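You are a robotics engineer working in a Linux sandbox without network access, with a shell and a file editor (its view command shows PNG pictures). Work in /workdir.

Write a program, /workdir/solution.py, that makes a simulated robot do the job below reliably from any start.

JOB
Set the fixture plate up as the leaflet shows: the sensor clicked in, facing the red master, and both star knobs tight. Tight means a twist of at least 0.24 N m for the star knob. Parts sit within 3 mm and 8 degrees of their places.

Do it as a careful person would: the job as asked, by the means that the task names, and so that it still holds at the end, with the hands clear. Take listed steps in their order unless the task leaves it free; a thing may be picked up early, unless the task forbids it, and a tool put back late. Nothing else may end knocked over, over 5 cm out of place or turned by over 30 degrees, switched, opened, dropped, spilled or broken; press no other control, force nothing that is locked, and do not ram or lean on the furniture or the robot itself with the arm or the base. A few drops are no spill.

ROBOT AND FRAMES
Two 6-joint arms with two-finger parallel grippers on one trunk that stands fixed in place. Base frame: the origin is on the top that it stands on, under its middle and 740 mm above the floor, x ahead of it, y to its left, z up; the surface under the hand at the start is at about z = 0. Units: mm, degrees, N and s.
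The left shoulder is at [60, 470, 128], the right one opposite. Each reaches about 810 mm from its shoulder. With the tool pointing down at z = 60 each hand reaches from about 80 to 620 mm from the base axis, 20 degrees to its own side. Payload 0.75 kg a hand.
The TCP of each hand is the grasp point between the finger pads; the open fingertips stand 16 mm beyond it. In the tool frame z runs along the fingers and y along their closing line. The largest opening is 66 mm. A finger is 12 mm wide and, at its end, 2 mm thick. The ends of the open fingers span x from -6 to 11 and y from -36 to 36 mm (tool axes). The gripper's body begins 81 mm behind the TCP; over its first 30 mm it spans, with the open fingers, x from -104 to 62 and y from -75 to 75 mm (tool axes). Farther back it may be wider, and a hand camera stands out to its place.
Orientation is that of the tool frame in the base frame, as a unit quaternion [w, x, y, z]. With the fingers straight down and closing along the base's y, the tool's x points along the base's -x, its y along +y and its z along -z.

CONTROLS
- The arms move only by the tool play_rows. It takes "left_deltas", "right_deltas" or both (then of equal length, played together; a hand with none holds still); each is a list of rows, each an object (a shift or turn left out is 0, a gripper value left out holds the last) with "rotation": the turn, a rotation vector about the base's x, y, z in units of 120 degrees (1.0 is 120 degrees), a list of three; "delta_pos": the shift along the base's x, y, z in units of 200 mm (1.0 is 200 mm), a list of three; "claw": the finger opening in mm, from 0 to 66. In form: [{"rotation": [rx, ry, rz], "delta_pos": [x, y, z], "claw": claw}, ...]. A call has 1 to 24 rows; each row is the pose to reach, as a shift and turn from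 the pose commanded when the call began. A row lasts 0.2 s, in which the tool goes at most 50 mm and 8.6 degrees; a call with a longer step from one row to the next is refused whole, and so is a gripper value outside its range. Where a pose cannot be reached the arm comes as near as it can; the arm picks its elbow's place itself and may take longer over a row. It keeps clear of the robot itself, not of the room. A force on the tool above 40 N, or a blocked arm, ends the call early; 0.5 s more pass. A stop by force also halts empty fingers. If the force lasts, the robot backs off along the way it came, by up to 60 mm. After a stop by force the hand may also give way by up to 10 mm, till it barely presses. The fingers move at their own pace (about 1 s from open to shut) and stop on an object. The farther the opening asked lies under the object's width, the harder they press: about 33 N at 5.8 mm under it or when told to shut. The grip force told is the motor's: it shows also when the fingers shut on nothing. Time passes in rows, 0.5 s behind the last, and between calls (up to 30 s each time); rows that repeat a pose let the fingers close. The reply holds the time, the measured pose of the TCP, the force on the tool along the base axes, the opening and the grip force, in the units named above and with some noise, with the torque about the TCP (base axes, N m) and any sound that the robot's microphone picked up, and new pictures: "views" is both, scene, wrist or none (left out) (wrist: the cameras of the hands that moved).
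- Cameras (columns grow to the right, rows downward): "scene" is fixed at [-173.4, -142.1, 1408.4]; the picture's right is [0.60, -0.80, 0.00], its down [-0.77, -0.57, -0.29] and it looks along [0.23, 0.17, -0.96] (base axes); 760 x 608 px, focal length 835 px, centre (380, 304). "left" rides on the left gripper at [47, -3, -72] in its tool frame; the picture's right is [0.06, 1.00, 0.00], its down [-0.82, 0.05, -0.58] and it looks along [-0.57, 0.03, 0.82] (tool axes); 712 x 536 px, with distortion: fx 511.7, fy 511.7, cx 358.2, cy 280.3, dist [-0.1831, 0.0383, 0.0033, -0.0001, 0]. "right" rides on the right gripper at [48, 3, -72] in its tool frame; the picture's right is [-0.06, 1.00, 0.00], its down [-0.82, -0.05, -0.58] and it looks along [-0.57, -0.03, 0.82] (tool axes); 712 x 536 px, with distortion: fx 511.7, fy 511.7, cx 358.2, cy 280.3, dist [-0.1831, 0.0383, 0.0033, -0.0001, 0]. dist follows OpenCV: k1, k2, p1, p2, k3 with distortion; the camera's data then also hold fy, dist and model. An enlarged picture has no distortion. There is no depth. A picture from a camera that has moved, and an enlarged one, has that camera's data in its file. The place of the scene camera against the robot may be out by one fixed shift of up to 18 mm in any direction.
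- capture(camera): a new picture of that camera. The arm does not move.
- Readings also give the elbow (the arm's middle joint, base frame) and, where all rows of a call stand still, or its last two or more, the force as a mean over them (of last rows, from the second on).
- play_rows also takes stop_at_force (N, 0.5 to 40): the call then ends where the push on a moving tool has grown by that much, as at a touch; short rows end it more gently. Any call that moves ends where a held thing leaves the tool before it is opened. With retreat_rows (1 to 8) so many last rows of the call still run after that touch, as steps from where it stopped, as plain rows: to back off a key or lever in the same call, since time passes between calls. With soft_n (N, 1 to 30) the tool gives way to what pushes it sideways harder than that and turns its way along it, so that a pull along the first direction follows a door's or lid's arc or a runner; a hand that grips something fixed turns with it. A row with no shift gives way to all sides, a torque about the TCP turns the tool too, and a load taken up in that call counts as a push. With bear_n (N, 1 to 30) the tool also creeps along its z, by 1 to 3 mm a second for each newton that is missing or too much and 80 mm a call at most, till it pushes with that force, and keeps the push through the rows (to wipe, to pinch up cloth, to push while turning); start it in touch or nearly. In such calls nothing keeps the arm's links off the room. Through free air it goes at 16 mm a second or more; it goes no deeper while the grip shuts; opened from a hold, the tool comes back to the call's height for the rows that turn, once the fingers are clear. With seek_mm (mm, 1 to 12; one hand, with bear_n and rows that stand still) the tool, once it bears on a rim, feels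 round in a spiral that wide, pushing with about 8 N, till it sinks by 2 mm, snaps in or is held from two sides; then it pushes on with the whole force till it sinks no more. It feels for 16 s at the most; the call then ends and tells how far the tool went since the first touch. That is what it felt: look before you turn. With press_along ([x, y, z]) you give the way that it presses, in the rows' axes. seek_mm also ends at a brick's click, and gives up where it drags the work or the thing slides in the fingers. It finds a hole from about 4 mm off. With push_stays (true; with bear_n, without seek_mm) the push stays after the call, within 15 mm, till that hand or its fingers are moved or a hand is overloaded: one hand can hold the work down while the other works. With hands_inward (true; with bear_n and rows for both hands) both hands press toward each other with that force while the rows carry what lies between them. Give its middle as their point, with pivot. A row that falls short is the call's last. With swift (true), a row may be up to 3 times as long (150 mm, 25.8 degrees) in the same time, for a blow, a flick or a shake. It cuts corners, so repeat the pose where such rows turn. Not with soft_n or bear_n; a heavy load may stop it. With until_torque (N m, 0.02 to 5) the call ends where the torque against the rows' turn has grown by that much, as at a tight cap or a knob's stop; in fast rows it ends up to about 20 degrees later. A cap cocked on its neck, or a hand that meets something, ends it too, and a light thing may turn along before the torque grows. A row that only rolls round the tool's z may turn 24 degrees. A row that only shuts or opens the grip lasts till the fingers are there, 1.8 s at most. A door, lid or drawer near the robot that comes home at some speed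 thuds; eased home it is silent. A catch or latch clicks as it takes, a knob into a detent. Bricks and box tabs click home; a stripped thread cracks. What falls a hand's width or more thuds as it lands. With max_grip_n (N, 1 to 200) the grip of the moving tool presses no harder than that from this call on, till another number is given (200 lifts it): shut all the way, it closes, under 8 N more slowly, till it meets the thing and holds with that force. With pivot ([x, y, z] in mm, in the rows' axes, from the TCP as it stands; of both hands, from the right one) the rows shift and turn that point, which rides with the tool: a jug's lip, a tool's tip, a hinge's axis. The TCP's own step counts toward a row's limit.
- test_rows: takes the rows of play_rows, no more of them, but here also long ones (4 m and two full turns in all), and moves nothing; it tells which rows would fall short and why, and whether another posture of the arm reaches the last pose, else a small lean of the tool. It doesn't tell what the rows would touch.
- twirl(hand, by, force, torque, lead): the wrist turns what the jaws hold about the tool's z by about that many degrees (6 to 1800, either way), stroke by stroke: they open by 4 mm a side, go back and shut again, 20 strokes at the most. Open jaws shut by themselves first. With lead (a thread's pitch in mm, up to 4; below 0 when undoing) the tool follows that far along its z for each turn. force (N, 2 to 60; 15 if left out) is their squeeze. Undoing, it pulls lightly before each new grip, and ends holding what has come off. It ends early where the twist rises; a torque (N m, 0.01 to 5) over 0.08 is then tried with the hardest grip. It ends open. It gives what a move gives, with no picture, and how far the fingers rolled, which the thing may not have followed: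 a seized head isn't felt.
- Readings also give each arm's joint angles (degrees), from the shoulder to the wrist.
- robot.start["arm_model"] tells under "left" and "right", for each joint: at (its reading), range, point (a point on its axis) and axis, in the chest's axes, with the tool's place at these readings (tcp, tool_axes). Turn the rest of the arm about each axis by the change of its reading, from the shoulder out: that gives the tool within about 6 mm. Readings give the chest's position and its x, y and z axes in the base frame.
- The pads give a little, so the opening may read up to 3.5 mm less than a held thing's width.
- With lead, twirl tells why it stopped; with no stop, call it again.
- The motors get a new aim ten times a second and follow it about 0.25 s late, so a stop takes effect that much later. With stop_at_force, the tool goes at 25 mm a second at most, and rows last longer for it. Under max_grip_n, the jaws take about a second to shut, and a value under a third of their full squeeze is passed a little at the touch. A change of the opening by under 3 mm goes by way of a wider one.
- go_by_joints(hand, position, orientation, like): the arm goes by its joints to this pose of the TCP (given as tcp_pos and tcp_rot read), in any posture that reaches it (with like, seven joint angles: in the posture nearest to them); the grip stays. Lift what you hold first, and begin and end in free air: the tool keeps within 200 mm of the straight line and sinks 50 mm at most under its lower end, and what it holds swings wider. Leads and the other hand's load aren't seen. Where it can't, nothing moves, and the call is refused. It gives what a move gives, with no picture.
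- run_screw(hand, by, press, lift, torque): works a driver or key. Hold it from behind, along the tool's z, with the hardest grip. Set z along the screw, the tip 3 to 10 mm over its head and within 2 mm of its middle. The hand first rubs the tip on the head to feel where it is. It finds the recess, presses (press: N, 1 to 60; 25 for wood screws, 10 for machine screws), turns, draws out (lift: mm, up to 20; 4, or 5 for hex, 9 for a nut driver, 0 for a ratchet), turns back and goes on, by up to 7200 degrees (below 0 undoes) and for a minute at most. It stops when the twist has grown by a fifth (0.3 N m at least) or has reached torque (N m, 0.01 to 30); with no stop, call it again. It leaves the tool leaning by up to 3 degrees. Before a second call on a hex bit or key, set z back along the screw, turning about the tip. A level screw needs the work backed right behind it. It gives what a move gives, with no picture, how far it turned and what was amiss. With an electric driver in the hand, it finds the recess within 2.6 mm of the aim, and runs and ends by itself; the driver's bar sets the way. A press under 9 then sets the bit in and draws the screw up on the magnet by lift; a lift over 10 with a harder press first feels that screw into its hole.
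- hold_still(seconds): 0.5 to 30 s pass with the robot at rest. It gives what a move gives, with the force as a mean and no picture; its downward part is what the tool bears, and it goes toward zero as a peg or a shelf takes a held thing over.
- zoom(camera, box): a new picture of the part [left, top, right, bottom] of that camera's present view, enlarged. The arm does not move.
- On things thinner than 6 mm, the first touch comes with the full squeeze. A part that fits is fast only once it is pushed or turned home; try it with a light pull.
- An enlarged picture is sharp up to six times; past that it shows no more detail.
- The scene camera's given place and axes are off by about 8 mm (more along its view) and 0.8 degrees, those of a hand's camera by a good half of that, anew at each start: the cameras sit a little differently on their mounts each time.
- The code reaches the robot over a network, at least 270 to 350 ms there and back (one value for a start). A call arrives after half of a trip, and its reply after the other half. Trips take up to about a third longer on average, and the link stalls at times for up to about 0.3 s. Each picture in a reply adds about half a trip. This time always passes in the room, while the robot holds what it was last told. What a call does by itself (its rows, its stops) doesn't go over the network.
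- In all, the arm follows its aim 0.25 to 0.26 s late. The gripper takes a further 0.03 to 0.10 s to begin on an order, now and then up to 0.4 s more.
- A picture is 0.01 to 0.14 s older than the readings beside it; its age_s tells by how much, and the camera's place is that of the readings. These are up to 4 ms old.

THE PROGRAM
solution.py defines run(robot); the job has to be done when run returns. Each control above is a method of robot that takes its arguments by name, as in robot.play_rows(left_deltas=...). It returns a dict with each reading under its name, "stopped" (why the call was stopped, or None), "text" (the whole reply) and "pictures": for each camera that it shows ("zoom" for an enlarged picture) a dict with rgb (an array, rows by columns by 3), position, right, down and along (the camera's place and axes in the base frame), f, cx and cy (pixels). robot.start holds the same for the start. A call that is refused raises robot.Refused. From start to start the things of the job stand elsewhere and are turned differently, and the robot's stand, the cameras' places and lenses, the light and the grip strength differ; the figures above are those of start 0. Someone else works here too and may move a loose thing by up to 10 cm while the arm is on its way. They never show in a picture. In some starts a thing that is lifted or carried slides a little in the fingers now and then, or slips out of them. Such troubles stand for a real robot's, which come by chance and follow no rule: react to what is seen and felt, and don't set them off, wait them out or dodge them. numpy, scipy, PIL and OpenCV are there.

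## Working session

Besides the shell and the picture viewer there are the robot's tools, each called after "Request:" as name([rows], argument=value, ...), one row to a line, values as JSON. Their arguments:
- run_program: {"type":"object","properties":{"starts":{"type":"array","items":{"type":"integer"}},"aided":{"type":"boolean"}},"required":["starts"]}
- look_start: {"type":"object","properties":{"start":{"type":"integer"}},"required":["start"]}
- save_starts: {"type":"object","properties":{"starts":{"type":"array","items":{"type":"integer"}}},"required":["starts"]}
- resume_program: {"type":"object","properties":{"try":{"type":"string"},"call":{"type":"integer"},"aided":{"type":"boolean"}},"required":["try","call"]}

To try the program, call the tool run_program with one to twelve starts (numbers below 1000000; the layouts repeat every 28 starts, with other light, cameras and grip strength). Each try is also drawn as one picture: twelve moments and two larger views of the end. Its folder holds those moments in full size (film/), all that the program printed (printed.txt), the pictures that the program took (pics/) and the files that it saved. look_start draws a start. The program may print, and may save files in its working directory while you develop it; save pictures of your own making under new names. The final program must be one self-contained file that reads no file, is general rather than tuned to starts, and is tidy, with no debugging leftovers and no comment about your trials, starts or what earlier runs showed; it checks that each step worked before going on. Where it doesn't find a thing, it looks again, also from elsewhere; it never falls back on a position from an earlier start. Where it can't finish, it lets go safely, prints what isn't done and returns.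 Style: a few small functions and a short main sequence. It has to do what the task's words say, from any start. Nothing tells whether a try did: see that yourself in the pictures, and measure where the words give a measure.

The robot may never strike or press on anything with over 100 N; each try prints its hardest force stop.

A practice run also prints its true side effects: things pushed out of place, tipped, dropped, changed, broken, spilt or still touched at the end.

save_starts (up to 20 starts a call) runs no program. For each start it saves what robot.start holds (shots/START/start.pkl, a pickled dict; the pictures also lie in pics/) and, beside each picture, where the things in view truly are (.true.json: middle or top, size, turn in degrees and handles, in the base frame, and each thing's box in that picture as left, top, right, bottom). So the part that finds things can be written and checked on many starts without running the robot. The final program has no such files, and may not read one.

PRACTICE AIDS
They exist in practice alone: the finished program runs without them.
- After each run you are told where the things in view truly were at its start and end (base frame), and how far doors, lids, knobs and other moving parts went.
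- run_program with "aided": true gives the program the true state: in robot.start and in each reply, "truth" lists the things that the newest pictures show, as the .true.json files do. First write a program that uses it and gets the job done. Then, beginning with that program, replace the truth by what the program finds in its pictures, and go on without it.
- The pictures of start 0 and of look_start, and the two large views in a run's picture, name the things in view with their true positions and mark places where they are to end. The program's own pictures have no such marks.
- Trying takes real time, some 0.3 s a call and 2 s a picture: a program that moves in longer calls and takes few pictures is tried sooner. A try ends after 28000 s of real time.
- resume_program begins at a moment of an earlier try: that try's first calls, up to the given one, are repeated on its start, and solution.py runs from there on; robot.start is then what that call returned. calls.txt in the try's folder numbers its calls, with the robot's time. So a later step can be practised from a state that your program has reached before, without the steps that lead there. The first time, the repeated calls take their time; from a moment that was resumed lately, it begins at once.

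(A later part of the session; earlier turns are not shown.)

```bash
cd /workdir && wc -l src/*.py && cat src/n_handle.py
```

```text
  104 src/a_core.py
   54 src/b_kin.py
  119 src/c_shape.py
   32 src/d_models.py
  129 src/d_parts.py
  133 src/e_view.py
  163 src/f_arm.py
  118 src/g_room.py
  128 src/h_calibrate.py
   46 src/i_survey.py
   38 src/j_colours.py
  232 src/k_search.py
  203 src/m_plan.py
  100 src/m_zclose.py
  222 src/n_handle.py
  112 src/o_main.py
 1933 total


# ---------------------------------------------------------------- handling parts

DOWN = [0, 0, -1]
KNOB_TWIST = 0.35  # N m
THREAD_PITCH = 1.25
KNOB_OPENING = 44  # lets the fingers pass round its lobes
WRIST_END = 152


def creep(arm, goal, along=-UP, tolerance=0.7):
    """Brings the tool along a line to a goal nearby, in ever shorter steps, as the joints stick and slip."""
    for left in (24, 12, 6, 3, 1.5, 0, 0, 0, 0):
        by, spin = difference(goal, arm.tool)
        to_go = by @ along
        if left < 3 and -2 < to_go < 1 and norm(by - to_go * along) < tolerance and norm(spin) < 2:
            return
        if not left or left < 0.7 * to_go:
            aim = moved(goal, -along * (left or np.clip(to_go, -2, 0)))
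            if left < 3 and norm(spin) < 1.2:
                aim[:3, :3] = arm.tool[:3, :3]
            arm.play(arm.line(aim, 12))


def widest(room, part, tool, width):
    """How far the fingers open beside a part: well clear of it, if the things round it allow."""
    for opening in np.minimum(width + SPARE + np.array([12, 8, 4]), OPEN):
        if room.space(fingers(round(opening)), tool[None], [part], 4)[0] > 3.5:
            return opening
    return min(width + SPARE, OPEN)


def withdraw(arm, start, way):
    """Moves the tool straight out from start. Short first steps take up the joints' friction, which leads it astray."""
    for distance in (6, 6, 8, 12, 20):
        arm.play([moved(start, distance * unit(way))])
    arm.play(arm.line(moved(start, way), 15))


def back_off(arm, tool):
    """Draws the open fingers back along themselves, starting from the given pose."""
    withdraw(arm, tool, -STAND_OFF * tool[:3, 2])


def reach_for(room, move):
    """Brings the open fingers round the part. Gives the pose that the tool is meant to have there."""
    arm, part = move.arm, move.part
    part.pose, tool = move.start, move.start @ move.way_in
    room.travel(arm, tool @ shift(z=-STAND_OFF), widest(room, part, tool, move.width))
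    sight(room, move)
    arm.play(arm.line(part.pose @ move.way_in @ shift(z=-30)))
    sight(room, move)
    tool = part.pose @ move.way_in
    creep(arm, tool, tool[:3, 2])
    return tool


def take(room, move):
    """Picks the part up."""
    arm, part, tool = move.arm, move.part, reach_for(room, move)
    opening = arm.width
    arm.stay(6, 0)
    if not -3.5 < arm.width - move.width < 2:
        width = arm.width
        arm.stay(3, min(opening, OPEN))
        back_off(arm, tool)
        raise Trouble(f"the fingers shut to {width} mm on the {part.kind.name}")
    off = apply(inverse(arm.tool), tool[:3, 3]) * [1, 0, 1]
    arm.load, part.pose = Load(part, shift(*off) @ inverse(move.hold), arm.width), None
    withdraw(arm, arm.tool, 30 * UP)


def line_up(room, move):
    """Brings the load over its end and measures both. Gives the tool's pose with the load at its end."""
    arm, load, height = move.arm, move.arm.load, move.part.kind.entry * move.final + 14
    arm.play(arm.line(raised(move.end, height) @ inverse(load.in_hand)))
    view = arm.look()
    measure_load(arm, view)
    slip = plate_in(room, view) @ inverse(room.plate) if move.final else np.eye(4)
    tool = move.end @ inverse(load.in_hand)
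    if joint_room(arm.joints_for(tool)) < -1 or room.hand_space(tool[None], load.width)[0] < -2.5:
        raise Trouble(f"the {load.part.kind.name} has slid too far in the fingers")
    return slip @ tool


def let_go(room, arm, seated_at=None):
    tool, load, arm.load = arm.tool, arm.load, None
    load.part.pose = load.part.kind.settled(tool @ load.in_hand) if seated_at is None else seated_at
    arm.stay(3, widest(room, load.part, tool, load.width + 1))
    back_off(arm, tool)


def put_down(room, move):
    creep(move.arm, line_up(room, move))
    let_go(room, move.arm)


def press_home(arm, goal):
    """Presses the load into its seat, feeling for the way in if it bears on a rim. Tells whether it got there."""
    part = arm.load.part
    arm.stay(9, bear_n=4, press_along=DOWN)
    for force in (12, 20, 26):
        off = arm.tool[:3, 3] - goal[:3, 3]
        on_rim = off[2] > part.kind.entry - 3
        if norm(off[:2]) > (3 if on_rim else 5) or (on_rim and force > 12):
            break
        seek = {"seek_mm": 3} if on_rim or force == 20 else {}
        arm.stay(4 if seek else 9, bear_n=force, press_along=DOWN, **seek)
        off = arm.tool[:3, 3] - goal[:3, 3]
        if part.fast or (part.kind is not SENSOR and off[2] < 3 and norm(off[:2]) < 5):
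            return True
    return part.fast


def insert(room, move):
    """Sets the load in a little toward the shoulder, since a hand that presses slides away from there."""
    arm, part = move.arm, move.part
    inward = unit((arm.shoulder - move.end[:3, 3]) * [1, 1, 0])
    for _ in range(4):
        goal = line_up(room, move)
        creep(arm, moved(goal, (part.kind.entry + 1.5) * UP + 0.7 * inward), tolerance=0.6)
        if press_home(arm, goal):
            let_go(room, arm, move.end)
            if not part.fast:
                check_seated(room, move)
            return
        withdraw(arm, arm.tool, max(goal[2, 3] + part.kind.entry + 14 - arm.tool[2, 3], 20) * UP)
    raise Trouble(f"the {part.kind.name} does not go in")


def start_thread(room, move):
    """Sets the knob on its stud and turns it till a light pull no longer lifts it."""
    arm = move.arm
    for _ in range(3):
        goal = line_up(room, move)
        creep(arm, raised(goal, KNOB.entry + 1.5))
        arm.stay(6, bear_n=4, press_along=DOWN)
        begin, axis = arm.joints[5], arm.read[:3, 2]
        if arm.roll(WRIST_END - begin, axis, bear_n=4, press_along=DOWN, until_torque=0.3)["stopped"]:
            arm.roll(begin - arm.joints[5], axis)
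        height = arm.tool[2, 3]
        arm.stay(12, bear_n=4, press_along=UP.tolist())
        if arm.tool[2, 3] < height + 6:
            move.part.pose, arm.load = arm.tool @ arm.load.in_hand, None
            return
        arm.roll(begin - arm.joints[5], axis)
    raise Trouble("the star knob does not catch its thread")


def centre_on(arm, middle):
    upright = shift(*middle) @ turn("z", heading(arm.tool @ TOOL_DOWN)) @ TOOL_DOWN
    if np.greater(norm(np.array(difference(upright, arm.tool))), (3.5, 2.5)).any():
        creep(arm, upright, tolerance=3)


def wind_back(arm, middle, axis):
    """Opens the fingers round a knob, and rolls the wrist back by whole lobes."""
    arm.stay(1, KNOB_OPENING, max_grip_n=200)
    if arm.tool[2, 3] < middle[2] - 6:
        centre_on(arm, middle)
    arm.roll(-60 * ((arm.joints[5] + WRIST_END + 10) // 60), axis)
    centre_on(arm, middle)


def tighten(move):
    """Runs a knob down its stud with a light grip, and then twists it tight."""
    arm, knob, tool = move.arm, move.part, move.end @ move.hold
    middle, axis = np.r_[knob.pose[:2, 3], tool[2, 3] + 4], arm.readings_at([tool])[0, :3, 2]
    try:
        for _ in range(min(5, int(knob.pose[2, 3] - move.end[2, 3] - 0.7))):
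            wind_back(arm, middle, axis)
            arm.stay(2, 0, max_grip_n=12)
            if arm.width < move.width - 6:
                knob.lose()
                raise Trouble("the fingers miss the star knob on its stud")
            knob.pose = raised(knob.pose, -1)
            if arm.roll(WRIST_END - arm.joints[5], axis, until_torque=0.2)["stopped"]:
                break
        for _ in range(6):
            wind_back(arm, middle, axis)
            reply = arm.call("twirl", hand=arm.hand, by=540, lead=THREAD_PITCH, torque=KNOB_TWIST)
            if "torque asked for" in (reply["stopped"] or "") and arm.tool[2, 3] > tool[2, 3] - 5:  # over the strap
                knob.pose, knob.fast = move.end, True
                return
        raise Trouble("the star knob does not get tight")
    finally:
        arm.stay(2, KNOB_OPENING, max_grip_n=200)
        back_off(arm, arm.tool)


def carry_out(room, move):
    """Takes the part, and brings it to its seat or to its stop on the way."""
    arm, part = move.arm, move.part
    screwing = move.final and part.kind is KNOB
    if screwing and is_on_stud(part, move.end):
        reach_for(room, move)
    else:
        if screwing:
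            ends = move.end @ turn("z", np.arange(0, 360, 5))
            move.end = ends[np.abs(arm.joints_for(ends @ move.hold)[:, 5] + WRIST_END - 4).argmin()]
        take(room, move)
        room.travel(arm, raised(move.end, part.kind.entry * move.final + 25) @ inverse(arm.load.in_hand))
        (start_thread if screwing else insert if move.final else put_down)(room, move)
    if screwing:
        tighten(move)
        check_seated(room, move)


def put_aside(room, arm):
    """Puts the load down on a free spot, in the rest that suits the way it is held."""
    part, hold = arm.load.part, inverse(arm.load.in_hand)
    ends = (np.array(rests_at(part.kind, free_spots(room, part)))[:, None] @ part.kind.symmetries).reshape(-1, 4, 4)
    tools = ends @ hold
    costs = posture_costs(arm, tools) + failure_costs(room, raised(tools, 30)) + 99 * (tip_heights(tools, 0) < -1)
    for tool in tools[costs.argsort()[:60]]:
        if room.hand_space(tool[None], arm.load.width + SPARE)[0] > 3 and not is_barred(room, arm, tool, 30):
            room.travel(arm, raised(tool, 30))
            creep(arm, raised(tool, 3))
            arm.stay(5, bear_n=2, press_along=DOWN)
            return let_go(room, arm)
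    raise Trouble(f"there is no room to put the {part.kind.name} down")
```

```bash
cd /workdir && cat src/f_arm.py && cat src/a_core.py | head -120
```

```text
# ---------------------------------------------------------------- arms

OPEN = 66


@dataclass(eq=False)
class Part:
    kind: Kind
    pose: np.ndarray = None  # None while it is carried, or while its place is not known
    seat: np.ndarray = None  # its place on the plate, once it is in it
    fast: bool = False  # whether it has clicked in, or is screwed tight
    lost_at: np.ndarray = None  # where it was last known to be, if it has gone missing

    @property
    def middle(self):
        return apply(self.pose, self.kind.shape.middle)

    def lose(self):
        self.lost_at, self.pose, self.seat = self.pose, None, None


@dataclass
class Load:
    """A part in a hand: its pose in the tool's frame, and the fingers' opening when they took it."""
    part: Part
    in_hand: np.ndarray
    width: float


class Arm:
    """One arm. It reads its poses with errors; the poses that go in and out of here are true ones."""

    def __init__(self, robot, hand):
        start = robot.start
        self.robot, self.hand = robot, hand
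        self.shoulder = np.add(start["chest position"], start["arm_model"][hand]["point"][1])
        self.mount = inverse(read_pose(start, hand)) @ camera_pose(start["pictures"][hand])
        self.errors = NO_ERRORS
        self.load = self.wood = self.open_view = None
        self.note(start)

    def note(self, reply):
        self.read, self.width = read_pose(reply, self.hand), reply[self.hand + "_width"]
        self.joints = solve_joints(self.shoulder, self.read)

    def call(self, control, **arguments):
        """Runs one of the robot's controls, and checks that the hand still has what it carries."""
        before, load = self.tool, self.load
        try:
            reply = getattr(self.robot, control)(**arguments)
        except self.robot.Refused as refusal:
            raise Trouble(f"{control} was refused: {refusal}") from None
        self.note(reply)
        if load and load.part.kind is SENSOR and "snap" in reply["text"]:
            load.part.fast = True
        if load and self.width < load.width - 4.5:
            load.part.lost_at, self.load = before @ load.in_hand, None
            raise Trouble(f"the {load.part.kind.name} has left the {self.hand} hand")
        return reply

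    @property
    def tool(self):
        return chain(self.shoulder, self.joints, self.errors)[2]

    def camera(self, joints, errors):
        return chain(self.shoulder, joints, errors)[2] @ moved(self.mount, errors[6:9], errors[9:12])

    def joints_for(self, tool):
        aim = tool
        for _ in range(5):
            joints = solve_joints(self.shoulder, aim)
            aim = aim @ inverse(chain(self.shoulder, joints, self.errors)[2]) @ tool
        return joints

    def rough_joints(self, tool):
        return solve_joints(self.shoulder + self.errors[12:15], tool) - self.errors[:6]

    def readings_at(self, tools):
        return chain(self.shoulder, self.joints_for(np.array(tools)))[2]

    def rows(self, readings, claw):
        """One row for each reading. They count from where the hand is, so its lag is made up for."""
        rows = [{"delta_pos": (by / 200).tolist(), "rotation": (spin / 120).tolist()}
                for by, spin in (difference(aim, self.read) for aim in readings)]
        if claw is not None:
            rows[0]["claw"] = float(claw)
        return {self.hand + "_deltas": rows}

    def may_go_to(self, tool, opening):
        """Whether the robot, which keeps clear of its own body, lets the hand have this pose."""
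        return "no clear posture" not in self.robot.test_rows(**self.rows(self.readings_at([tool]), opening))["text"]

    def play_readings(self, readings, claw=None, **options):
        reply = self.call("play_rows", **self.rows(readings, claw), **options)
        if reply["stopped"] and not options.keys() & {"bear_n", "until_torque"}:
            raise Trouble(f"the {self.hand} arm was stopped: {reply['stopped']}")
        return reply

    def play(self, tools, claw=None, **options):
        return self.play_readings(self.readings_at(tools), claw, **options)

    def stay(self, rows, claw=None, **options):
        return self.play_readings([self.read] * rows, claw, **options)

    def roll(self, by, axis, **options):
        """Turns the wrist about an axis, as read. The same axis there and back keeps the tool from wandering."""
        angles = np.linspace(0, by, int(abs(by) / 20) + 2)[1:]
        return self.play_readings([moved(self.read, spin=angle * axis) for angle in angles], **options)

    def line(self, goal, step=40.0):
        by, spin = difference(goal, self.tool)
        count = int(max(norm(by) / step, norm(spin) / 7)) + 1
        return [moved(self.tool, by * share, spin * share) for share in np.arange(1, count + 1) / count]

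    def joint_path(self, stops):
        legs = [np.linspace(a, b, int((np.abs(b - a) / [1.5, 1.5, 2, 4, 3, 4]).max()) + 2)[1:]
                for a, b in zip(stops, stops[1:])]
        return chain(self.shoulder, np.vstack([stops[0], *legs]), self.errors)[2]

    def follow(self, path, claw=None):
        """Goes along a path of closely spaced poses. Tells whether it got to the end."""
        path = self.readings_at(path)
        while len(path):
            rows, last = [], self.read
            while len(path) and len(rows) < 24:
                steps = [difference(there, last) for there in path[:12]]
                lengths = [max(norm(by) / 47, norm(spin) / 8.2) for by, spin in steps]
                count = [length > 1 for length in lengths + [2]].index(True)
                last = path[count - 1] if count else moved(last, *np.array(steps[0]) / lengths[0])
                rows.append(last)
                path = path[count:]
            self.play_readings(rows, claw)
            if np.greater(norm(np.array(difference(last, self.read))), (45, 15)).any():
                return False
        return True

    def bend_elbow(self):
        """Gets a stretched arm back into a posture from which rows can move it."""
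        joints = self.joints + np.array([0, -0.6, 1, 0, 0, 0]) * (EASY_ELBOW - self.joints[2])
        joints = np.clip(joints, JOINT_LOW + 10, JOINT_HIGH - 10)
        reading = chain(self.shoulder, joints)[2]
        self.call("go_by_joints", hand=self.hand, position=reading[:3, 3].tolist(),
                  orientation=np.roll(Rotation.from_matrix(reading[:3, :3]).as_quat(), 1).tolist(),
                  like=np.insert(joints * JOINT_SIGNS, 2, 0).tolist())

    def look(self):
        """A picture from the hand's camera with the arm at rest."""
        picture = self.stay(1, views="wrist")["pictures"][self.hand]
        joints = solve_joints(self.shoulder, camera_pose(picture) @ inverse(self.mount))
        view = View(picture, self.camera(joints, self.errors))
        view.arm, view.joints, view.opening = self, joints, self.width
        return place_view(view)


def place_view(view):
    """Gives a view its camera's pose by the arm's errors, and masks the fingers in it."""
    arm = view.arm
    view.pose = arm.camera(view.joints, arm.errors)
    tool = chain(arm.shoulder, view.joints, arm.errors)[2]
    view.blind = view.border | cv2.dilate(view.outline(fingers(round(view.opening)), tool), np.ones((9, 9)))
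    return view
"""Sets up the housing fixture plate as its leaflet shows.

Lengths are in mm and angles in degrees. A pose is a 4 x 4 matrix in the base frame.
"""
import functools
import itertools
from dataclasses import dataclass

import cv2
import numpy as np
from scipy.linalg import block_diag
from scipy.optimize import least_squares
from scipy.spatial import ConvexHull
from scipy.spatial.transform import Rotation

X, Y, Z = np.eye(3)
UP = Z
HANDS = ("left", "right")


class Trouble(Exception):
    """A step did not work; the message says what was seen or felt."""


class Impossible(Exception):
    """The job cannot go on; the message says why."""


# ---------------------------------------------------------------- poses

def shift(x=0.0, y=0.0, z=0.0):
    x, y, z = np.broadcast_arrays(x, y, z)
    out = np.tile(np.eye(4), x.shape + (1, 1))
    out[..., :3, 3] = np.stack([x, y, z], -1)
    return out


def turn(axis, degrees):
    i, j = {"x": (1, 2), "y": (2, 0), "z": (0, 1)}[axis]
    angle = np.radians(degrees)
    out = np.tile(np.eye(4), np.shape(angle) + (1, 1))
    out[..., i, i] = out[..., j, j] = np.cos(angle)
    out[..., j, i], out[..., i, j] = np.sin(angle), -np.sin(angle)
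    return out


def pose(position, rotation_vector=(0, 0, 0)):
    out = shift(*position)
    out[:3, :3] = Rotation.from_rotvec(rotation_vector, degrees=True).as_matrix()
    return out


def turn_onto(direction, goal):
    return pose((0, 0, 0), Rotation.align_vectors([goal], [direction])[0].as_rotvec(degrees=True))


def inverse(frame):
    return np.linalg.inv(frame)


def apply(frame, points):
    return points @ np.swapaxes(frame[..., :3, :3], -1, -2) + (
        frame[..., None, :3, 3] if frame.ndim > 2 else frame[:3, 3])


def norm(vectors):
    return np.linalg.norm(vectors, axis=-1)


def unit(vectors):
    return vectors / (norm(vectors)[..., None] + 1e-12)


def difference(goal, frame):
    """The shift and the turn, in base axes, that take frame to goal."""
    spin = Rotation.from_matrix(goal[:3, :3] @ frame[:3, :3].T).as_rotvec(degrees=True)
    return goal[:3, 3] - frame[:3, 3], spin


def moved(frame, by=(0, 0, 0), spin=(0, 0, 0)):
    """The frame shifted and turned about its own origin, in base axes."""
    out = pose(frame[:3, 3] + by, spin)
    out[:3, :3] = out[:3, :3] @ frame[:3, :3]
    return out


def raised(frame, height):
    return shift(z=height) @ frame


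def wrap(angle, period=360.0):
    return (angle + period / 2) % period - period / 2


def heading(frame):
    return np.degrees(np.arctan2(frame[..., 1, 0], frame[..., 0, 0]))


def lean(frame):
    """The angle between the frame's z and the vertical."""
    return np.degrees(np.arccos(np.clip(frame[..., 2, 2], -1, 1)))


TOOL_DOWN = turn("y", 180)
```

```bash
cd /workdir && cat dev/trace.py && cat dev/smoke.py && cat dev/lg.sh && cat dev/build.sh
```

```text
import pickle,time,re,traceback,sys
np.set_printoptions(precision=1,suppress=True,linewidth=200)
class T_: log=None;n=0;ctx=[];room=None;clock=0;calls=0;goal=None;views=[]
def _f(a):
    if isinstance(a,np.ndarray):return '['+' '.join(f'{x:.1f}' for x in a.ravel())+']'
    if isinstance(a,float):return f'{a:.2f}'
    if isinstance(a,str) and '\n' in a:return ' | '.join(l for l in a.split('\n') if not re.match(r'(left_|right_|chest|clock|(left|right) joints allow)',l))
    return str(a)
def save_view(view,items=()):
    T_.n+=1;cv2.imwrite(f'v{T_.n:03d}.png',np.ascontiguousarray(view.rgb[...,::-1]))
    pickle.dump(dict(pose=view.pose,f=view.f,centre=view.centre,blind=cv2.imencode('.png',view.blind)[1],wood=view.arm.wood,tool=view.arm.tool,opening=view.opening,
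        items=[(next((k.name for k in KINDS_BY_CLARITY if k.shape is sh),'plate'),T) for sh,T in items]),open(f'v{T_.n:03d}.pkl','wb'))
    return T_.n
def log(*a,view=None,items=()):
    if T_.log is None:T_.log=open('log.txt','w')
    s=' '.join(map(_f,a))
    if view is not None:s+=f' #{save_view(view,items)}'
    print(s,file=T_.log,flush=True)
def safely(f_,/,*a,**k):
    try:f_(*a,**k)
    except Exception as e:log('TRACE ERROR',repr(e))
def wrapf(name,before=None,after=None,owner=None):
    f=getattr(owner,name) if owner else globals()[name]
    def g(*a,**k):
        T_.ctx.append(name)
        try:
            if before:safely(before,*a,**k)
            r=f(*a,**k)
            if after:safely(after,r,*a,**k)
            return r
        finally:T_.ctx.pop()
    setattr(owner,name,g) if owner else globals().__setitem__(name,g)
def state(room):
    seats=[s for st in STEPS for k,s in st]
    return dict(plate=room.plate,errors=[a.errors for a in room.arms],wood=[a.wood for a in room.arms],joints=[a.joints for a in room.arms],leaf=next((at for sh,at in room.fixed if sh is LEAFLET),None),
        parts=[(p.kind.name,p.pose,None if p.seat is None else next(i for i,s in enumerate(seats) if s is p.seat)) for p in room.parts])
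def dump(room,views,name):
    pickle.dump(dict(state(room),start=dict(room.arms[0].robot.start),
      views=[dict(jpg=cv2.imencode('.png',v.rgb)[1],hand=v.arm.hand,joints=v.joints,opening=v.opening,f=v.f,centre=v.centre,border=cv2.imencode('.png',v.border)[1]) for v in views]),open(name,'wb'))
def _call(r,arm,control,**k):
    T_.clock=r.get('clock',0);T_.calls+=1;force=np.array(r[arm.hand+'_contact_force']);c=T_.ctx[-2] if len(T_.ctx)>1 else ''
    opts={a:b for a,b in k.items() if not a.endswith('deltas') and a not in('press_along','views','hand')}
    rel=difference(arm.tool,T_.goal) if T_.goal is not None else ()
    if opts or r['stopped'] or 'heard' in r['text'] or 'out of reach' in r['text']:log(' ',round(T_.clock),control,opts,*rel,'F',force,'w',arm.width,'q6',arm.joints[5],r['stopped'],r['text'])
wrapf('call',after=_call,owner=Arm)
def _pr(r,arm,readings,*a,**k):
    if not k:
        by,spin=difference(arm.read,readings[-1])
        if norm(by)>30 or norm(spin)>6:log('  short',by,spin,arm.joints,r['text'])
wrapf('play_readings',after=_pr,owner=Arm)
def _fc(r,shape,start,strays,view,*a,**k):
    c=T_.ctx[-2];at=T_.goal if c=='plate_in' and T_.goal is not None else start@shift(*shape.middle)
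    log(' ',c,r.score,r.samples,*difference(r.pose@inverse(start)@at,at),view=view,items=[(shape,r.pose)])
wrapf('fit_close',after=_fc)
def _fe(r,shape,start,views,*a,**k):
    c=T_.ctx[-2] if len(T_.ctx)>1 else ''
    if c=='sight':log('   alike',r.score)
    if c=='find_where_lost':log('   lost?',r.score,r.samples)
    if c=='check_step':T_.chk.append(f'{r.score:.2f}/{r.samples}')
wrapf('fit_edges',after=_fe)
def _cs(*a):T_.chk=[]
wrapf('check_step',before=_cs,after=lambda r,*a:log('check',*T_.chk))
for n in('sight','measure_load','plate_in','check_seated'):wrapf(n)
def _co(room,m):
    T_.goal=None;log('==',round(T_.clock),m.part.kind.name,m.arm.hand,'final' if m.final else 'STOP',m.cost,m.start[:3,3],round(lean(m.start)),'>',m.end[:3,3],round(lean(m.end)),'tilt',round(180-lean(m.start@m.hold)),round(180-lean(m.end@m.hold)),'w',m.width)
wrapf('carry_out',before=_co)
def _lu(r,*a):T_.goal=r
def _lu0(room,m):T_.goal=m.end@m.hold
wrapf('line_up',before=_lu0,after=_lu)
wrapf('withdraw',before=lambda *a:setattr(T_,'wd',[]),after=lambda r,arm,s,w:log('  withdraw',max(T_.wd),*difference(arm.tool,moved(s,w))[:1]))
wrapf('play',after=lambda r,arm,tools,*a,**k:T_.ctx[-2:-1]==['withdraw'] and T_.wd.append(round(float(norm((arm.tool-tools[-1])[:2,3])),1)),owner=Arm)
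wrapf('creep',after=lambda r,arm,goal,*a,**k:log('  creep',*difference(arm.tool,goal)))
wrapf('take',after=lambda r,room,m:log('  took',m.arm.width,m.arm.load.width))
wrapf('may_go_to',after=lambda r,a,T,o:log('  may',r,round(180-lean(T)),round(heading(T)),T[:3,3],o),owner=Arm);wrapf('start_thread');wrapf('tighten');wrapf('find_where_lost');wrapf('bend_elbow',after=lambda r,a:log('bent',a.joints),owner=Arm);wrapf('put_aside',before=lambda *a:log('put_aside'))
T_.ni=0;T_.ns=0
def _id0(room,views,cells):
    T_.ni+=1;T_.miss=room.missing();T_.t=time.process_time();dump(room,views,'views.pkl' if T_.ni==1 else f'views{T_.ni}.pkl')
def _id(r,room,views,cells):
    log('identify',T_.ni,round(T_.clock),len(views),'views',round(time.process_time()-T_.t),'s',*[p.kind.name.split()[-1]+(' NONE' if p.pose is None else f'{_f(p.middle)}{lean(p.pose):.0f}') for p in T_.miss])
wrapf('identify',before=_id0,after=_id)
def _bm(room,*a):
    T_.ns+=1;pickle.dump(state(room),open(f's{T_.ns:02d}.pkl','wb'))
wrapf('best_move',before=_bm)
_print=print
def print(*a,**k):
    if 'file' not in k:log('!!',round(T_.clock),*a)
    _print(*a,**k)
_run=run
def run(robot):
    t=time.time()
    try:_run(robot)
    except Exception:log(traceback.format_exc().replace('\n','\r'));raise
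    finally:log('end',round(T_.clock),'s sim',T_.calls,'calls',round(time.time()-t),'s real',round(time.process_time()),'cpu')
"""Runs solution.py's set_up on an ideal fake robot from a run's first state. usage: smoke.py run [sNN]"""
import sys,os,pickle,tempfile
run_=sys.argv[1];sn=sys.argv[2] if len(sys.argv)>2 else 's01'
src=open('/workdir/solution.py').read();os.chdir('/workdir/tmp');os.makedirs('smoke_'+run_,exist_ok=True);os.chdir('smoke_'+run_)
exec(compile(src,'solution.py','exec'))
D=pickle.load(open(f'/workdir/runs/{run_}/views.pkl','rb'));S=pickle.load(open(f'/workdir/runs/{run_}/{sn}.pkl','rb'))
class Ideal:
    class Refused(Exception):pass
    def __init__(s):
        s.start=D['start'];s.T={h:read_pose(s.start,h) for h in HANDS};s.w={h:66. for h in HANDS};s.clock=0;s.grip=20;s.move=None
    def reply(s,text='',stopped=None):
        r=dict(text=text,stopped=stopped,clock=s.clock,pictures={})
        for h in HANDS:
            r[h+'_tcp_pos']=s.T[h][:3,3];r[h+'_tcp_rot']=np.roll(Rotation.from_matrix(s.T[h][:3,:3]).as_quat(),1);r[h+'_width']=s.w[h];r[h+'_contact_force']=[0,0,0];r[h+'_ft_torque']=[0,0,0]
            C=s.T[h]@room.arms[HANDS.index(h)].mount
            r['pictures'][h]=dict(s.start['pictures'][h],position=C[:3,3],right=C[:3,0],down=C[:3,1],along=C[:3,2])
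        return r
    def test_rows(s,**k):return s.reply()
    def hold_still(s,**k):return s.reply()
    def twirl(s,**k):s.clock+=30;s.w[k['hand']]=64;return s.reply(stopped='the twist at the wrist rose to the torque asked for')
    def go_by_joints(s,hand,position,orientation,like=None):
        s.T[hand]=read_pose({hand+'_tcp_pos':position,hand+'_tcp_rot':orientation},hand);return s.reply()
    def play_rows(s,**k):
        h=next(h for h in HANDS if h+'_deltas' in k);rows=k[h+'_deltas'];T=last=s.T[h];arm=room.arms[HANDS.index(h)];text=''
        if not 1<=len(rows)<=24:raise s.Refused('rows')
        json.dumps(k)
        for r in rows:
            N=moved(T,np.array(r['delta_pos'])*200,np.array(r['rotation'])*120);by,spin=difference(N,last);last=N
            if norm(by)>50 or norm(spin)>(24 if abs(unit(spin)@N[:3,2])>.99 else 8.6):raise s.Refused(f'step {by} {spin}')
            if 'claw' in r:
                assert 0<=r['claw']<=66;s.w[h]=r['claw'] if r['claw']>0 else s.move.width-1
        s.T[h]=last;s.clock+=.9+.2*len(rows)
        if 'bear_n' in k and k['press_along'][2]<0 and arm.load and s.move.final:
            z=(s.move.end@inverse(arm.load.in_hand))[2,3]+(7 if arm.load.part.kind is KNOB else 0);s.T[h]=raised(last,z-arm.tool[2,3])
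            if k['bear_n']>8 and arm.load.part.kind is SENSOR:text='heard: snap'
        return s.reply(text)
import json
robot=Ideal();room=Room(robot);room.plate=S['plate'];NAME={k.name:k for k in KINDS_BY_CLARITY};seats=[s for st in STEPS for k,s in st]
for a,e,w in zip(room.arms,S['errors'],S['wood']):a.errors=e;a.wood=w
room.parts=[Part(NAME[n],T,None if i is None else seats[i]) for n,T,i in S['parts']]
room.fixed=[(PLATE,room.plate)]+([] if S['leaf'] is None else [(LEAFLET,S['leaf'])])
def fit_edges(shape,start,*a,**k):return Fit(start,.7,100)
def save_view(*a):return 0
def likeness(kind,fit,views):return fit.score
_co_=carry_out
def carry_out(room,move):robot.move=move;_co_(room,move)
def get_bearings(room):
    for a in room.arms:room.park(a);room.look_from(a,a.tool)
Room=lambda robot:room
run(robot)
#!/bin/bash
# lg.sh run from to [width]: log lines between two sim times
awk -v a=$2 -v b=$3 '/^==|^!!/{t=$2} /^  [0-9]+ /{t=$1} t+0>=a && t+0<=b' /workdir/runs/$1/log.txt | grep -vE "alike|  may True" | sed "s/; the commanded pose is now the measured one//g; s/stops so far.*//; s/play_rows //; s/ None $//; s/'//g; s/stopped in row [0-9]* ([a-z]* hand): //g; s/the [a-z]* tool went since.*//" | cut -c1-${4:-170}
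#!/bin/bash
cd /workdir; cat src/*.py "$@" > solution.py; python3 -c "import solution"
```

```bash
cd /workdir && cat src/o_main.py && cat src/m_zclose.py && cat src/d_parts.py
```

```text
# ---------------------------------------------------------------- the job

MOST_TRIES = 18  # for one more part to get into its seat


def open_seats(room, step):
    return [(kind, seat) for kind, seat in step if not any(part.seat is seat for part in room.parts)]


def loose_parts(room, kind):
    return [part for part in room.parts if part.kind is kind and part.seat is None and part.pose is not None]


def make_room(room, parts):
    """A move that takes a loose neighbour away from one of these parts, or None."""
    others = [other for other in room.parts
              if other.seat is None and other.pose is not None and other.kind is not RACK and other not in parts]
    for distance, other in sorted(((min(norm(other.middle - part.middle) for part in parts), other)
                                   for other in others), key=lambda pair: pair[0]):
        if distance < 130:
            spots = [spot for spot in free_spots(room, other) if all(norm(spot - part.middle) > 130 for part in parts)]
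            move = plan_move(room, [other], rests_at(other.kind, spots)) if spots else None
            if move:
                move.final = False
                return move
    return None


def fill_a_seat(room, seats):
    """Brings a part to one of these seats, or a stage nearer to it."""
    kind = seats[0][0]
    seats = [seat for other, seat in seats if other is kind]
    if not loose_parts(room, kind):
        find_missing(room)
    parts = loose_parts(room, kind)
    if not parts:
        raise Impossible(f"a {kind.name} was not found")
    goals = [room.plate @ seat for seat in seats]
    for part, (seat, goal) in itertools.product(parts, zip(seats, goals)):
        if is_in_place(kind, part.pose, goal) and (part.fast or kind not in (SENSOR, KNOB)):
            part.pose, part.seat = goal, seat
            return
        if kind is KNOB and is_on_stud(part, goal):
            parts, goals = [part], [goal]
            break
    move = best_move(room, parts, goals) or make_room(room, parts)
    if not move:
        for part in parts:
            part.lose()
        raise Trouble(f"no arm can bring a {kind.name} to its seat from where it seems to be")
    carry_out(room, move)
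    if move.final:
        seat = min(seats, key=lambda seat: mismatch(kind, room.plate @ seat, move.end)[0])
        move.part.pose, move.part.seat = room.plate @ seat, seat


def recover(room):
    """Frees the hands after a trouble, and looks for what has gone missing."""
    for arm in room.arms:
        if arm.load:
            put_aside(room, arm)
    find_missing(room)


def set_up(room):
    """Takes the leaflet's steps in their order, and checks each before the next."""
    most_seated, tries, checked, troubled = 0, 0, 0, False
    while tries < MOST_TRIES:
        done = next((i for i, step in enumerate(STEPS) if open_seats(room, step)), len(STEPS))
        try:
            if troubled:
                recover(room)
                troubled = False
            elif done > checked:
                check_step(room)
                checked = done
            elif done < len(STEPS):
                checked = done
                fill_a_seat(room, open_seats(room, STEPS[done]))
            else:
                return
        except Trouble as trouble:
            print(f"Step {min(done + 1, len(STEPS))}: {trouble}.")
            room.failures += [arm.tool for arm in room.arms if arm is room.working]
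            troubled = True
        seated = sum(part.seat is not None for part in room.parts)
        most_seated, tries = max(seated, most_seated), 0 if seated > most_seated else tries + 1
    raise Impossible("too much has gone wrong")


def clear_hands(room):
    for arm in sorted(room.arms, key=lambda arm: arm is not room.working):
        try:
            if arm.load:
                put_aside(room, arm)
            room.park(arm)
        except Trouble as trouble:
            print(f"Clearing the hands: {trouble}.")


def run(robot):
    room = Room(robot)
    try:
        get_bearings(room)
        set_up(room)
    except (Trouble, Impossible) as reason:
        print(f"Stopped: {reason}.")
    clear_hands(room)
    left = [kind.name for step in STEPS for kind, _ in open_seats(room, step)]
    print("Not done: " + ", ".join(left) + "." if left else "The fixture is set up.")


# ---------------------------------------------------------------- measuring from close by

CLOSE_UP = (20, 12, 8, 5, 3, 2, 2)  # pixels within which edges are sought, round by round
SURE = 0.37  # the score from which a fit is believed


def fit_close(shape, start, strays, view, spread, **options):
    """Fits a shape in a close view, and from the stray poses as well unless that is clearly right."""
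    fits = [fit_edges(shape, start, [view], spread, CLOSE_UP, **options)]
    if fits[0].score < 0.6:
        fits += [fit_edges(shape, stray, [view], spread, CLOSE_UP[1:], **options) for stray in strays]
    return max(fits, key=lambda fit: fit.score - min(norm(np.array(difference(fit.pose, start))).sum() / 130, 0.13))


def sight(room, move):
    """Measures the part that is to be taken. It has to lie about as the move was planned for."""
    part, kind, view = move.part, move.part.kind, move.arm.look()
    spread = [3, 3, 3, 6, 6, 6] if kind.rest_like(part.pose) is None else [3, 3, 1, 1, 1, 4]
    near = room.near(part.pose, [part])
    fit = fit_close(kind.shape, part.pose, [moved(part.pose, by) for by in ring(6, sides=6)], view, spread,
                    blockers=near)
    for where in look_alikes(kind, fit.pose):
        other = fit_edges(kind.shape, where, [view], spread, CLOSE_UP, blockers=near)
        if likeness(kind, other, [view]) > likeness(kind, fit, [view]) + 0.03:
            fit = other
    if fit.score < SURE:
        part.lose()
        raise Trouble(f"the {kind.name} is not seen where it was")
    part.pose = fit.pose
    if np.greater(mismatch(kind, fit.pose, move.start), (9, 10)).any():
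        part.pose = kind.settled(fit.pose)
        raise Trouble(f"the {kind.name} lies otherwise than it seemed")


def measure_load(arm, view):
    """Measures how the part sits between the fingers; it may have slid there, or swung about their tips."""
    load, tool = arm.load, arm.tool
    slides = [shift(x, y, 0.7 * x) for x, y in itertools.product((-1.2, 0, 1.2), (-1, 0, 1))]
    slides += [shift(x, 0, z) for x, z in itertools.product((-4, 0, 4), (0, 4, 8))]
    swings = [shift(z=z) @ turn("y", swing) @ shift(z=-z) for z in (4, 8, 12, 16) for swing in range(-55, 60, 10)]
    fit = fit_close(load.part.kind.shape, tool @ load.in_hand, tool @ np.array(slides + swings) @ load.in_hand, view,
                    [2, 0.5, 1.5, 0.7, 3, 0.7], axes=tool[:3, :3])
    if fit.score < SURE - 0.07:
        raise Trouble(f"the {load.part.kind.name} does not sit in the fingers as it was taken")
    load.in_hand = inverse(tool) @ fit.pose


@functools.lru_cache(maxsize=2)
def assembly(seated):
    """The plate with these parts on it, as one shape."""
    solids = [Solid(apply(part.seat, solid.corners)) for part in seated for solid in part.kind.shape.solids]
    marks = [apply(part.seat, mark) for part in seated for mark in part.kind.shape.marks]
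    return Shape(PLATE.solids + solids, PLATE.marks + marks, step=3)


def plate_in(room, view):
    """The plate's pose as this close view has it, which makes up for what is left of the arm's errors."""
    seated, arm = tuple(part for part in room.parts if part.seat is not None), view.arm
    hiding = [(shape, at) for shape, at in room.near(room.plate, seated) if shape is not PLATE]
    if arm.load:
        hiding.append((arm.load.part.kind.shape, arm.tool @ arm.load.in_hand))
    fit = fit_close(assembly(seated), room.plate, [moved(room.plate, by) for by in ring(4, sides=4)], view,
                    [1.5, 1.5, 0.7, 0.2, 0.2, 0.3], blockers=hiding)
    return fit.pose if fit.score > 0.3 else room.plate


def is_in_place(kind, where, place):
    if kind is KNOB:
        place = place @ turn("z", heading(where) - heading(place))
    return np.less(mismatch(kind, where, place), (2.8, 6)).all()


def is_on_stud(knob, place):
    return norm(knob.pose[:2, 3] - place[:2, 3]) < 3 and lean(knob.pose) < 8 and knob.pose[2, 3] > place[2, 3] - 3


def check_seated(room, move):
    """Looks whether the part that was let go sits in its seat."""
    part, kind, view = move.part, move.part.kind, move.arm.look()
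    place = plate_in(room, view) @ inverse(room.plate) @ move.end
    fit = fit_close(kind.shape, place, settlings(kind, raised(place, 5)), view, [1.5, 1.5, 3, 2, 2, 2],
                    blockers=room.near(move.end, [part]))
    if fit.score < SURE or not is_in_place(kind, fit.pose, place):
        part.lose()
        raise Trouble(f"the {kind.name} is not seen in its seat")


def check_step(room):
    """Looks over the plate. A part that no longer shows in its seat counts as missing."""
    views = survey(room, [], apply(room.plate, grid((-60, -110), (70, 110), 15, 20).reshape(-1, 3)), 2)
    for part in room.parts:
        if part.seat is not None and not part.fast and views:
            fit = fit_edges(part.kind.shape, part.pose, views, [1, 1, 1, 1, 1, 1], (4, 3, 2, 1.5),
                            blockers=room.near(part.pose, [part]), slack=1.0)
            if fit.samples > 80 and fit.score < 0.25:
                part.lose()
                assembly.cache_clear()
                raise Trouble(f"a {part.kind.name} is no longer seen in its seat")


# ---------------------------------------------------------------- the parts

@dataclass(eq=False)
class Kind:
    """A kind of part. Its frame is the one that it has on the plate, with the origin on its seat."""
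    name: str
    shape: Shape
    colours: str  # its main colour, then others that show on it
    undersides: list  # directions that can point down when it rests on the table
    grips: list = ()  # where the fingers can take it: middle, closing direction, width, cost
    entry: float = 12  # how far over its seat it begins to go in
    turns: int = 1  # how many turns about its z leave it looking the same
    flip: np.ndarray = None  # a turn end for end that leaves it looking the same
    twin: np.ndarray = None  # a turn that leaves it looking nearly the same
    plain: list = ()  # points of its main colour, where its twin has another

    def symmetries(self):
        turns = turn("z", np.arange(self.turns) * 360 / self.turns)
        return turns if self.flip is None else np.vstack([turns, self.flip @ turns])

    def rests(self):
        """Its poses on the table with its middle over the origin, upright first."""
        normals, out = ConvexHull(self.shape.corners).equations[:, :3], []
        for side in self.undersides:
            face = normals[(normals @ side).argmax()]
            frame = turn_onto(side if self.turns == ROUND else face, -UP)
            middle = apply(frame, self.shape.middle)
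            out.append(shift(-middle[0], -middle[1], -apply(frame, self.shape.corners)[:, 2].min()) @ frame)
        return np.array(out)

    def rest_like(self, where):
        """The exact pose on the table that comes close to this one, or None."""
        if self.turns == ROUND and 10 < lean(where) < 170:
            where = where @ turn("z", np.degrees(np.arctan2(-where[2, 1], -where[2, 0])))
        for same, rest in itertools.product(where @ self.symmetries, self.rests):
            middle, height = apply(same, self.shape.middle), apply(rest, self.shape.middle)[2]
            if same[2, :3] @ rest[2, :3] > np.cos(np.radians(6)) and abs(middle[2] - height) < 3.5:
                return shift(*middle[:2]) @ turn("z", heading(same @ inverse(rest))) @ rest
        return None

    def settled(self, where):
        rest = self.rest_like(where)
        return where if rest is None else rest


ROUND = 24


def stem(end, base, chamfer):
    """A peg of 8 mm from height base to its chamfered end."""
    return turned((4, base), (4, end + chamfer * np.sign(base - end)), (2.75, end))


def locator(name, colour, web):
    solids = [box(-12, 1, -12, 22, 0, 21), box(1, 22, -12, 1, 0, 21),
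              np.vstack([oblong(-12, 1, -12, 9.5, 21), oblong(-12, -1.5, -12, 9.5, 24)]),
              np.vstack([oblong(-1.5, 9.5, -12, 1, 21), oblong(-1.5, 9.5, -12, -1.5, 24)])]
    grips = [((5, -5.5, 11), X, 34, 0), ((-5.5, 5, 11), Y, 34, 0), ((-4, -4, 12), Z, 24, 1)]
    if web:
        solids.append(np.vstack([prism([(1, 1), (side, 1), (1, side)], 0, top) for side, top in ((13, 17), (11, 20))]))
    along_leg = 20 if web else 13
    grips += [((-5.5, along_leg, 12), X, 13, along_leg / 3), ((along_leg, -5.5, 12), Y, 13, along_leg / 3)]
    holes = [ring(3.2, z, x, y)[::way] for x, y in ((15, -5.5), (-5.5, 15)) for z, way in ((21, 1), (0, -1))]
    return Kind(name, Shape([Solid(corners) for corners in solids], holes), colour, [-Z, Z, -X, -Y, X + Y], grips,
                entry=11, twin=pose((0, 0, 24), 180 * unit(X + Y)))


PIN = Kind("rest pin", Shape([Solid(turned((8, 0), (8, 11), (7.3, 12))), Solid(stem(-12, 0, 1.3))]),
           "brass", [-Z, Z, X], [((0, 0, 6), Y, 16, 0), ((0, 0, 9), Y, 16, 1), ((0, 0, -6), Y, 8, 1)], turns=ROUND)
POST = Kind("heel post",
            Shape([Solid(turned((8.3, 0), (9, 1.2), (9, 30.8), (8.3, 32))), Solid(stem(-11, 0, 2)),
                   Solid(stem(43, 32, 2))]),
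            "light dark", [-Z, X], [((0, 0, 18), Y, 18, 0), ((0, 0, 26), Y, 18, 1)],
            turns=ROUND, flip=shift(z=32) @ turn("y", 180))
ORANGE = locator("orange corner locator", "orange", web=True)
BLUE = locator("blue corner locator", "blue", web=False)
HOLDER = Kind("sensor holder",
              Shape([Solid(box(-12, 12, -25, 25, 0, 16, 2)), Solid(box(8.5, 11.5, -14, 14, 16, 27.3))],
                    [ring(3.3, z, 0, y)[::way] for y in (19, -19) for z, way in ((16, 1), (0, -1))]
                    + [oblong(-6.9, 6.9, -12.4, 12.4, 16)]),
              "dark light", [-Z, X, -X, Y, -Y, Z - X / 2], [((0, 0, 9), X, 24, 0), ((0, 0, 9), Y, 50, 0.5)],
              entry=11, twin=turn("z", 180))
SENSOR = Kind("sensor",
              Shape([Solid(box(-6.5, 6.5, -12, 12, 0, 33.2, 1)), Solid(turned((4, 33.2), (4, 40.6), (3.4, 41.2))),
                     Solid(box(-2, 2, -10, -6, 33.2, 34.4))],
                    [np.array([(-6.5, 8, 13), (-6.5, -8, 13), (-6.5, -8, 25), (-6.5, 8, 25)])]),
              "green light dark red orange", [-Z, X, -X, Y, -Y],
              [((0, 0, 26), Y, 24, 0), ((0, 0, 18), Y, 24, 0), ((0, 0, 28), X, 13, 1), ((3, 0, 27), Y, 24, 1),
               ((-3, 0, 27), Y, 24, 1)],
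              twin=turn("z", 180), plain=[(0, 8, 33.6), (6.7, 3, 19), (6.7, -3, 19)])
MASTER = Kind("master",
              Shape([Solid(prism([(-40, 40), (-40, -51), (-36, -55), (36, -55), (40, -51), (40, 51), (36, 55),
                                  (-25, 55)], 0, 19.6)),
                     Solid(turned((8, 19.6), (8, 32))), Solid(turned((14, 32), (14, 50), (12, 52)))],
                    [oblong(-34, -22.5, -23, 23, 19.6)], step=3),
              "red orange dark light", [-Z],
              [((0, 0, 42), turn("z", angle)[:3, 0], 28, 0) for angle in range(0, 180, 15)], twin=turn("z", 180))
STRAP = Kind("clamp strap",
             Shape([Solid(prism([(-40, -9), (-38, -11), (16, -11), (36, -6), (36, 6), (16, 11), (-38, 11), (-40, 9)],
                                0, 11.9))],
                   [ring(4.6, z, x)[::way] for x in (0, -30) for z, way in ((11.9, 1), (0, -1))]),
             "dark light", [-Z, Y],
             [((-4, 0, 6), Y, 22, 0), ((-18, 0, 6), Y, 22, 3), ((8, 0, 6), Y, 22, 3), ((-12, 0, 6), Z, 12, 1)],
             entry=20)
LOBE = prism([*ring(3.5, x=12.5, sides=12)[[-2, -1, 0, 1, 2], :2], (10.75, 6.2), (6, 3), (6, -3), (10.75, -6.2)], 12.3, 24)
KNOB = Kind("star knob",
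            Shape([Solid(turned((8.5, 0), (8.5, 12.3))), Solid(turned((12.8, 12.3), (12.8, 24)))]
                  + [Solid(apply(turn("z", angle), LOBE)) for angle in range(0, 360, 60)], [ring(7, 25.3)]),
            "dark red light", [-Z, Z, Y], [((0, 0, 19), Y, 28, 0), ((0, 0, 6), Y, 17, 2)], entry=8, turns=6)
RACK = Kind("pin rack", Shape([Solid(box(-100, 100, -22, 22, 0, 17, 2))], step=4), "light dark", [-Z], turns=2)
KINDS_BY_CLARITY = [RACK, MASTER, ORANGE, BLUE, SENSOR, PIN, STRAP, HOLDER, KNOB, POST]
LEAFLET = Shape([Solid(np.vstack([oblong(-6, 193, -212, 212), oblong(147, 193, -212, 212, 265)]))], step=10)

# The leaflet's steps: what goes where on the plate.
STEPS = [
    [(PIN, shift(x, y)) for x, y in ((24, 42), (-24, 42), (0, -42))],
    [(ORANGE, shift(-41.5, 56.5) @ turn("z", 270))]
    + [(BLUE, shift(41.5 * x, 56.5 * y) @ turn("z", yaw)) for x, y, yaw in ((-1, -1, 0), (1, -1, 90), (1, 1, 180))],
    [(HOLDER, shift(62))],
    [(SENSOR, shift(62, 0, 5))],
    [(POST, shift(0, y)) for y in (102, -102)],
    [(MASTER, shift(z=12))],
    [(STRAP, shift(0, 72 * side, 32) @ turn("z", -90 * side)) for side in (1, -1)],
    [(KNOB, shift(0, y, 44)) for y in (72, -72)],
]
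```

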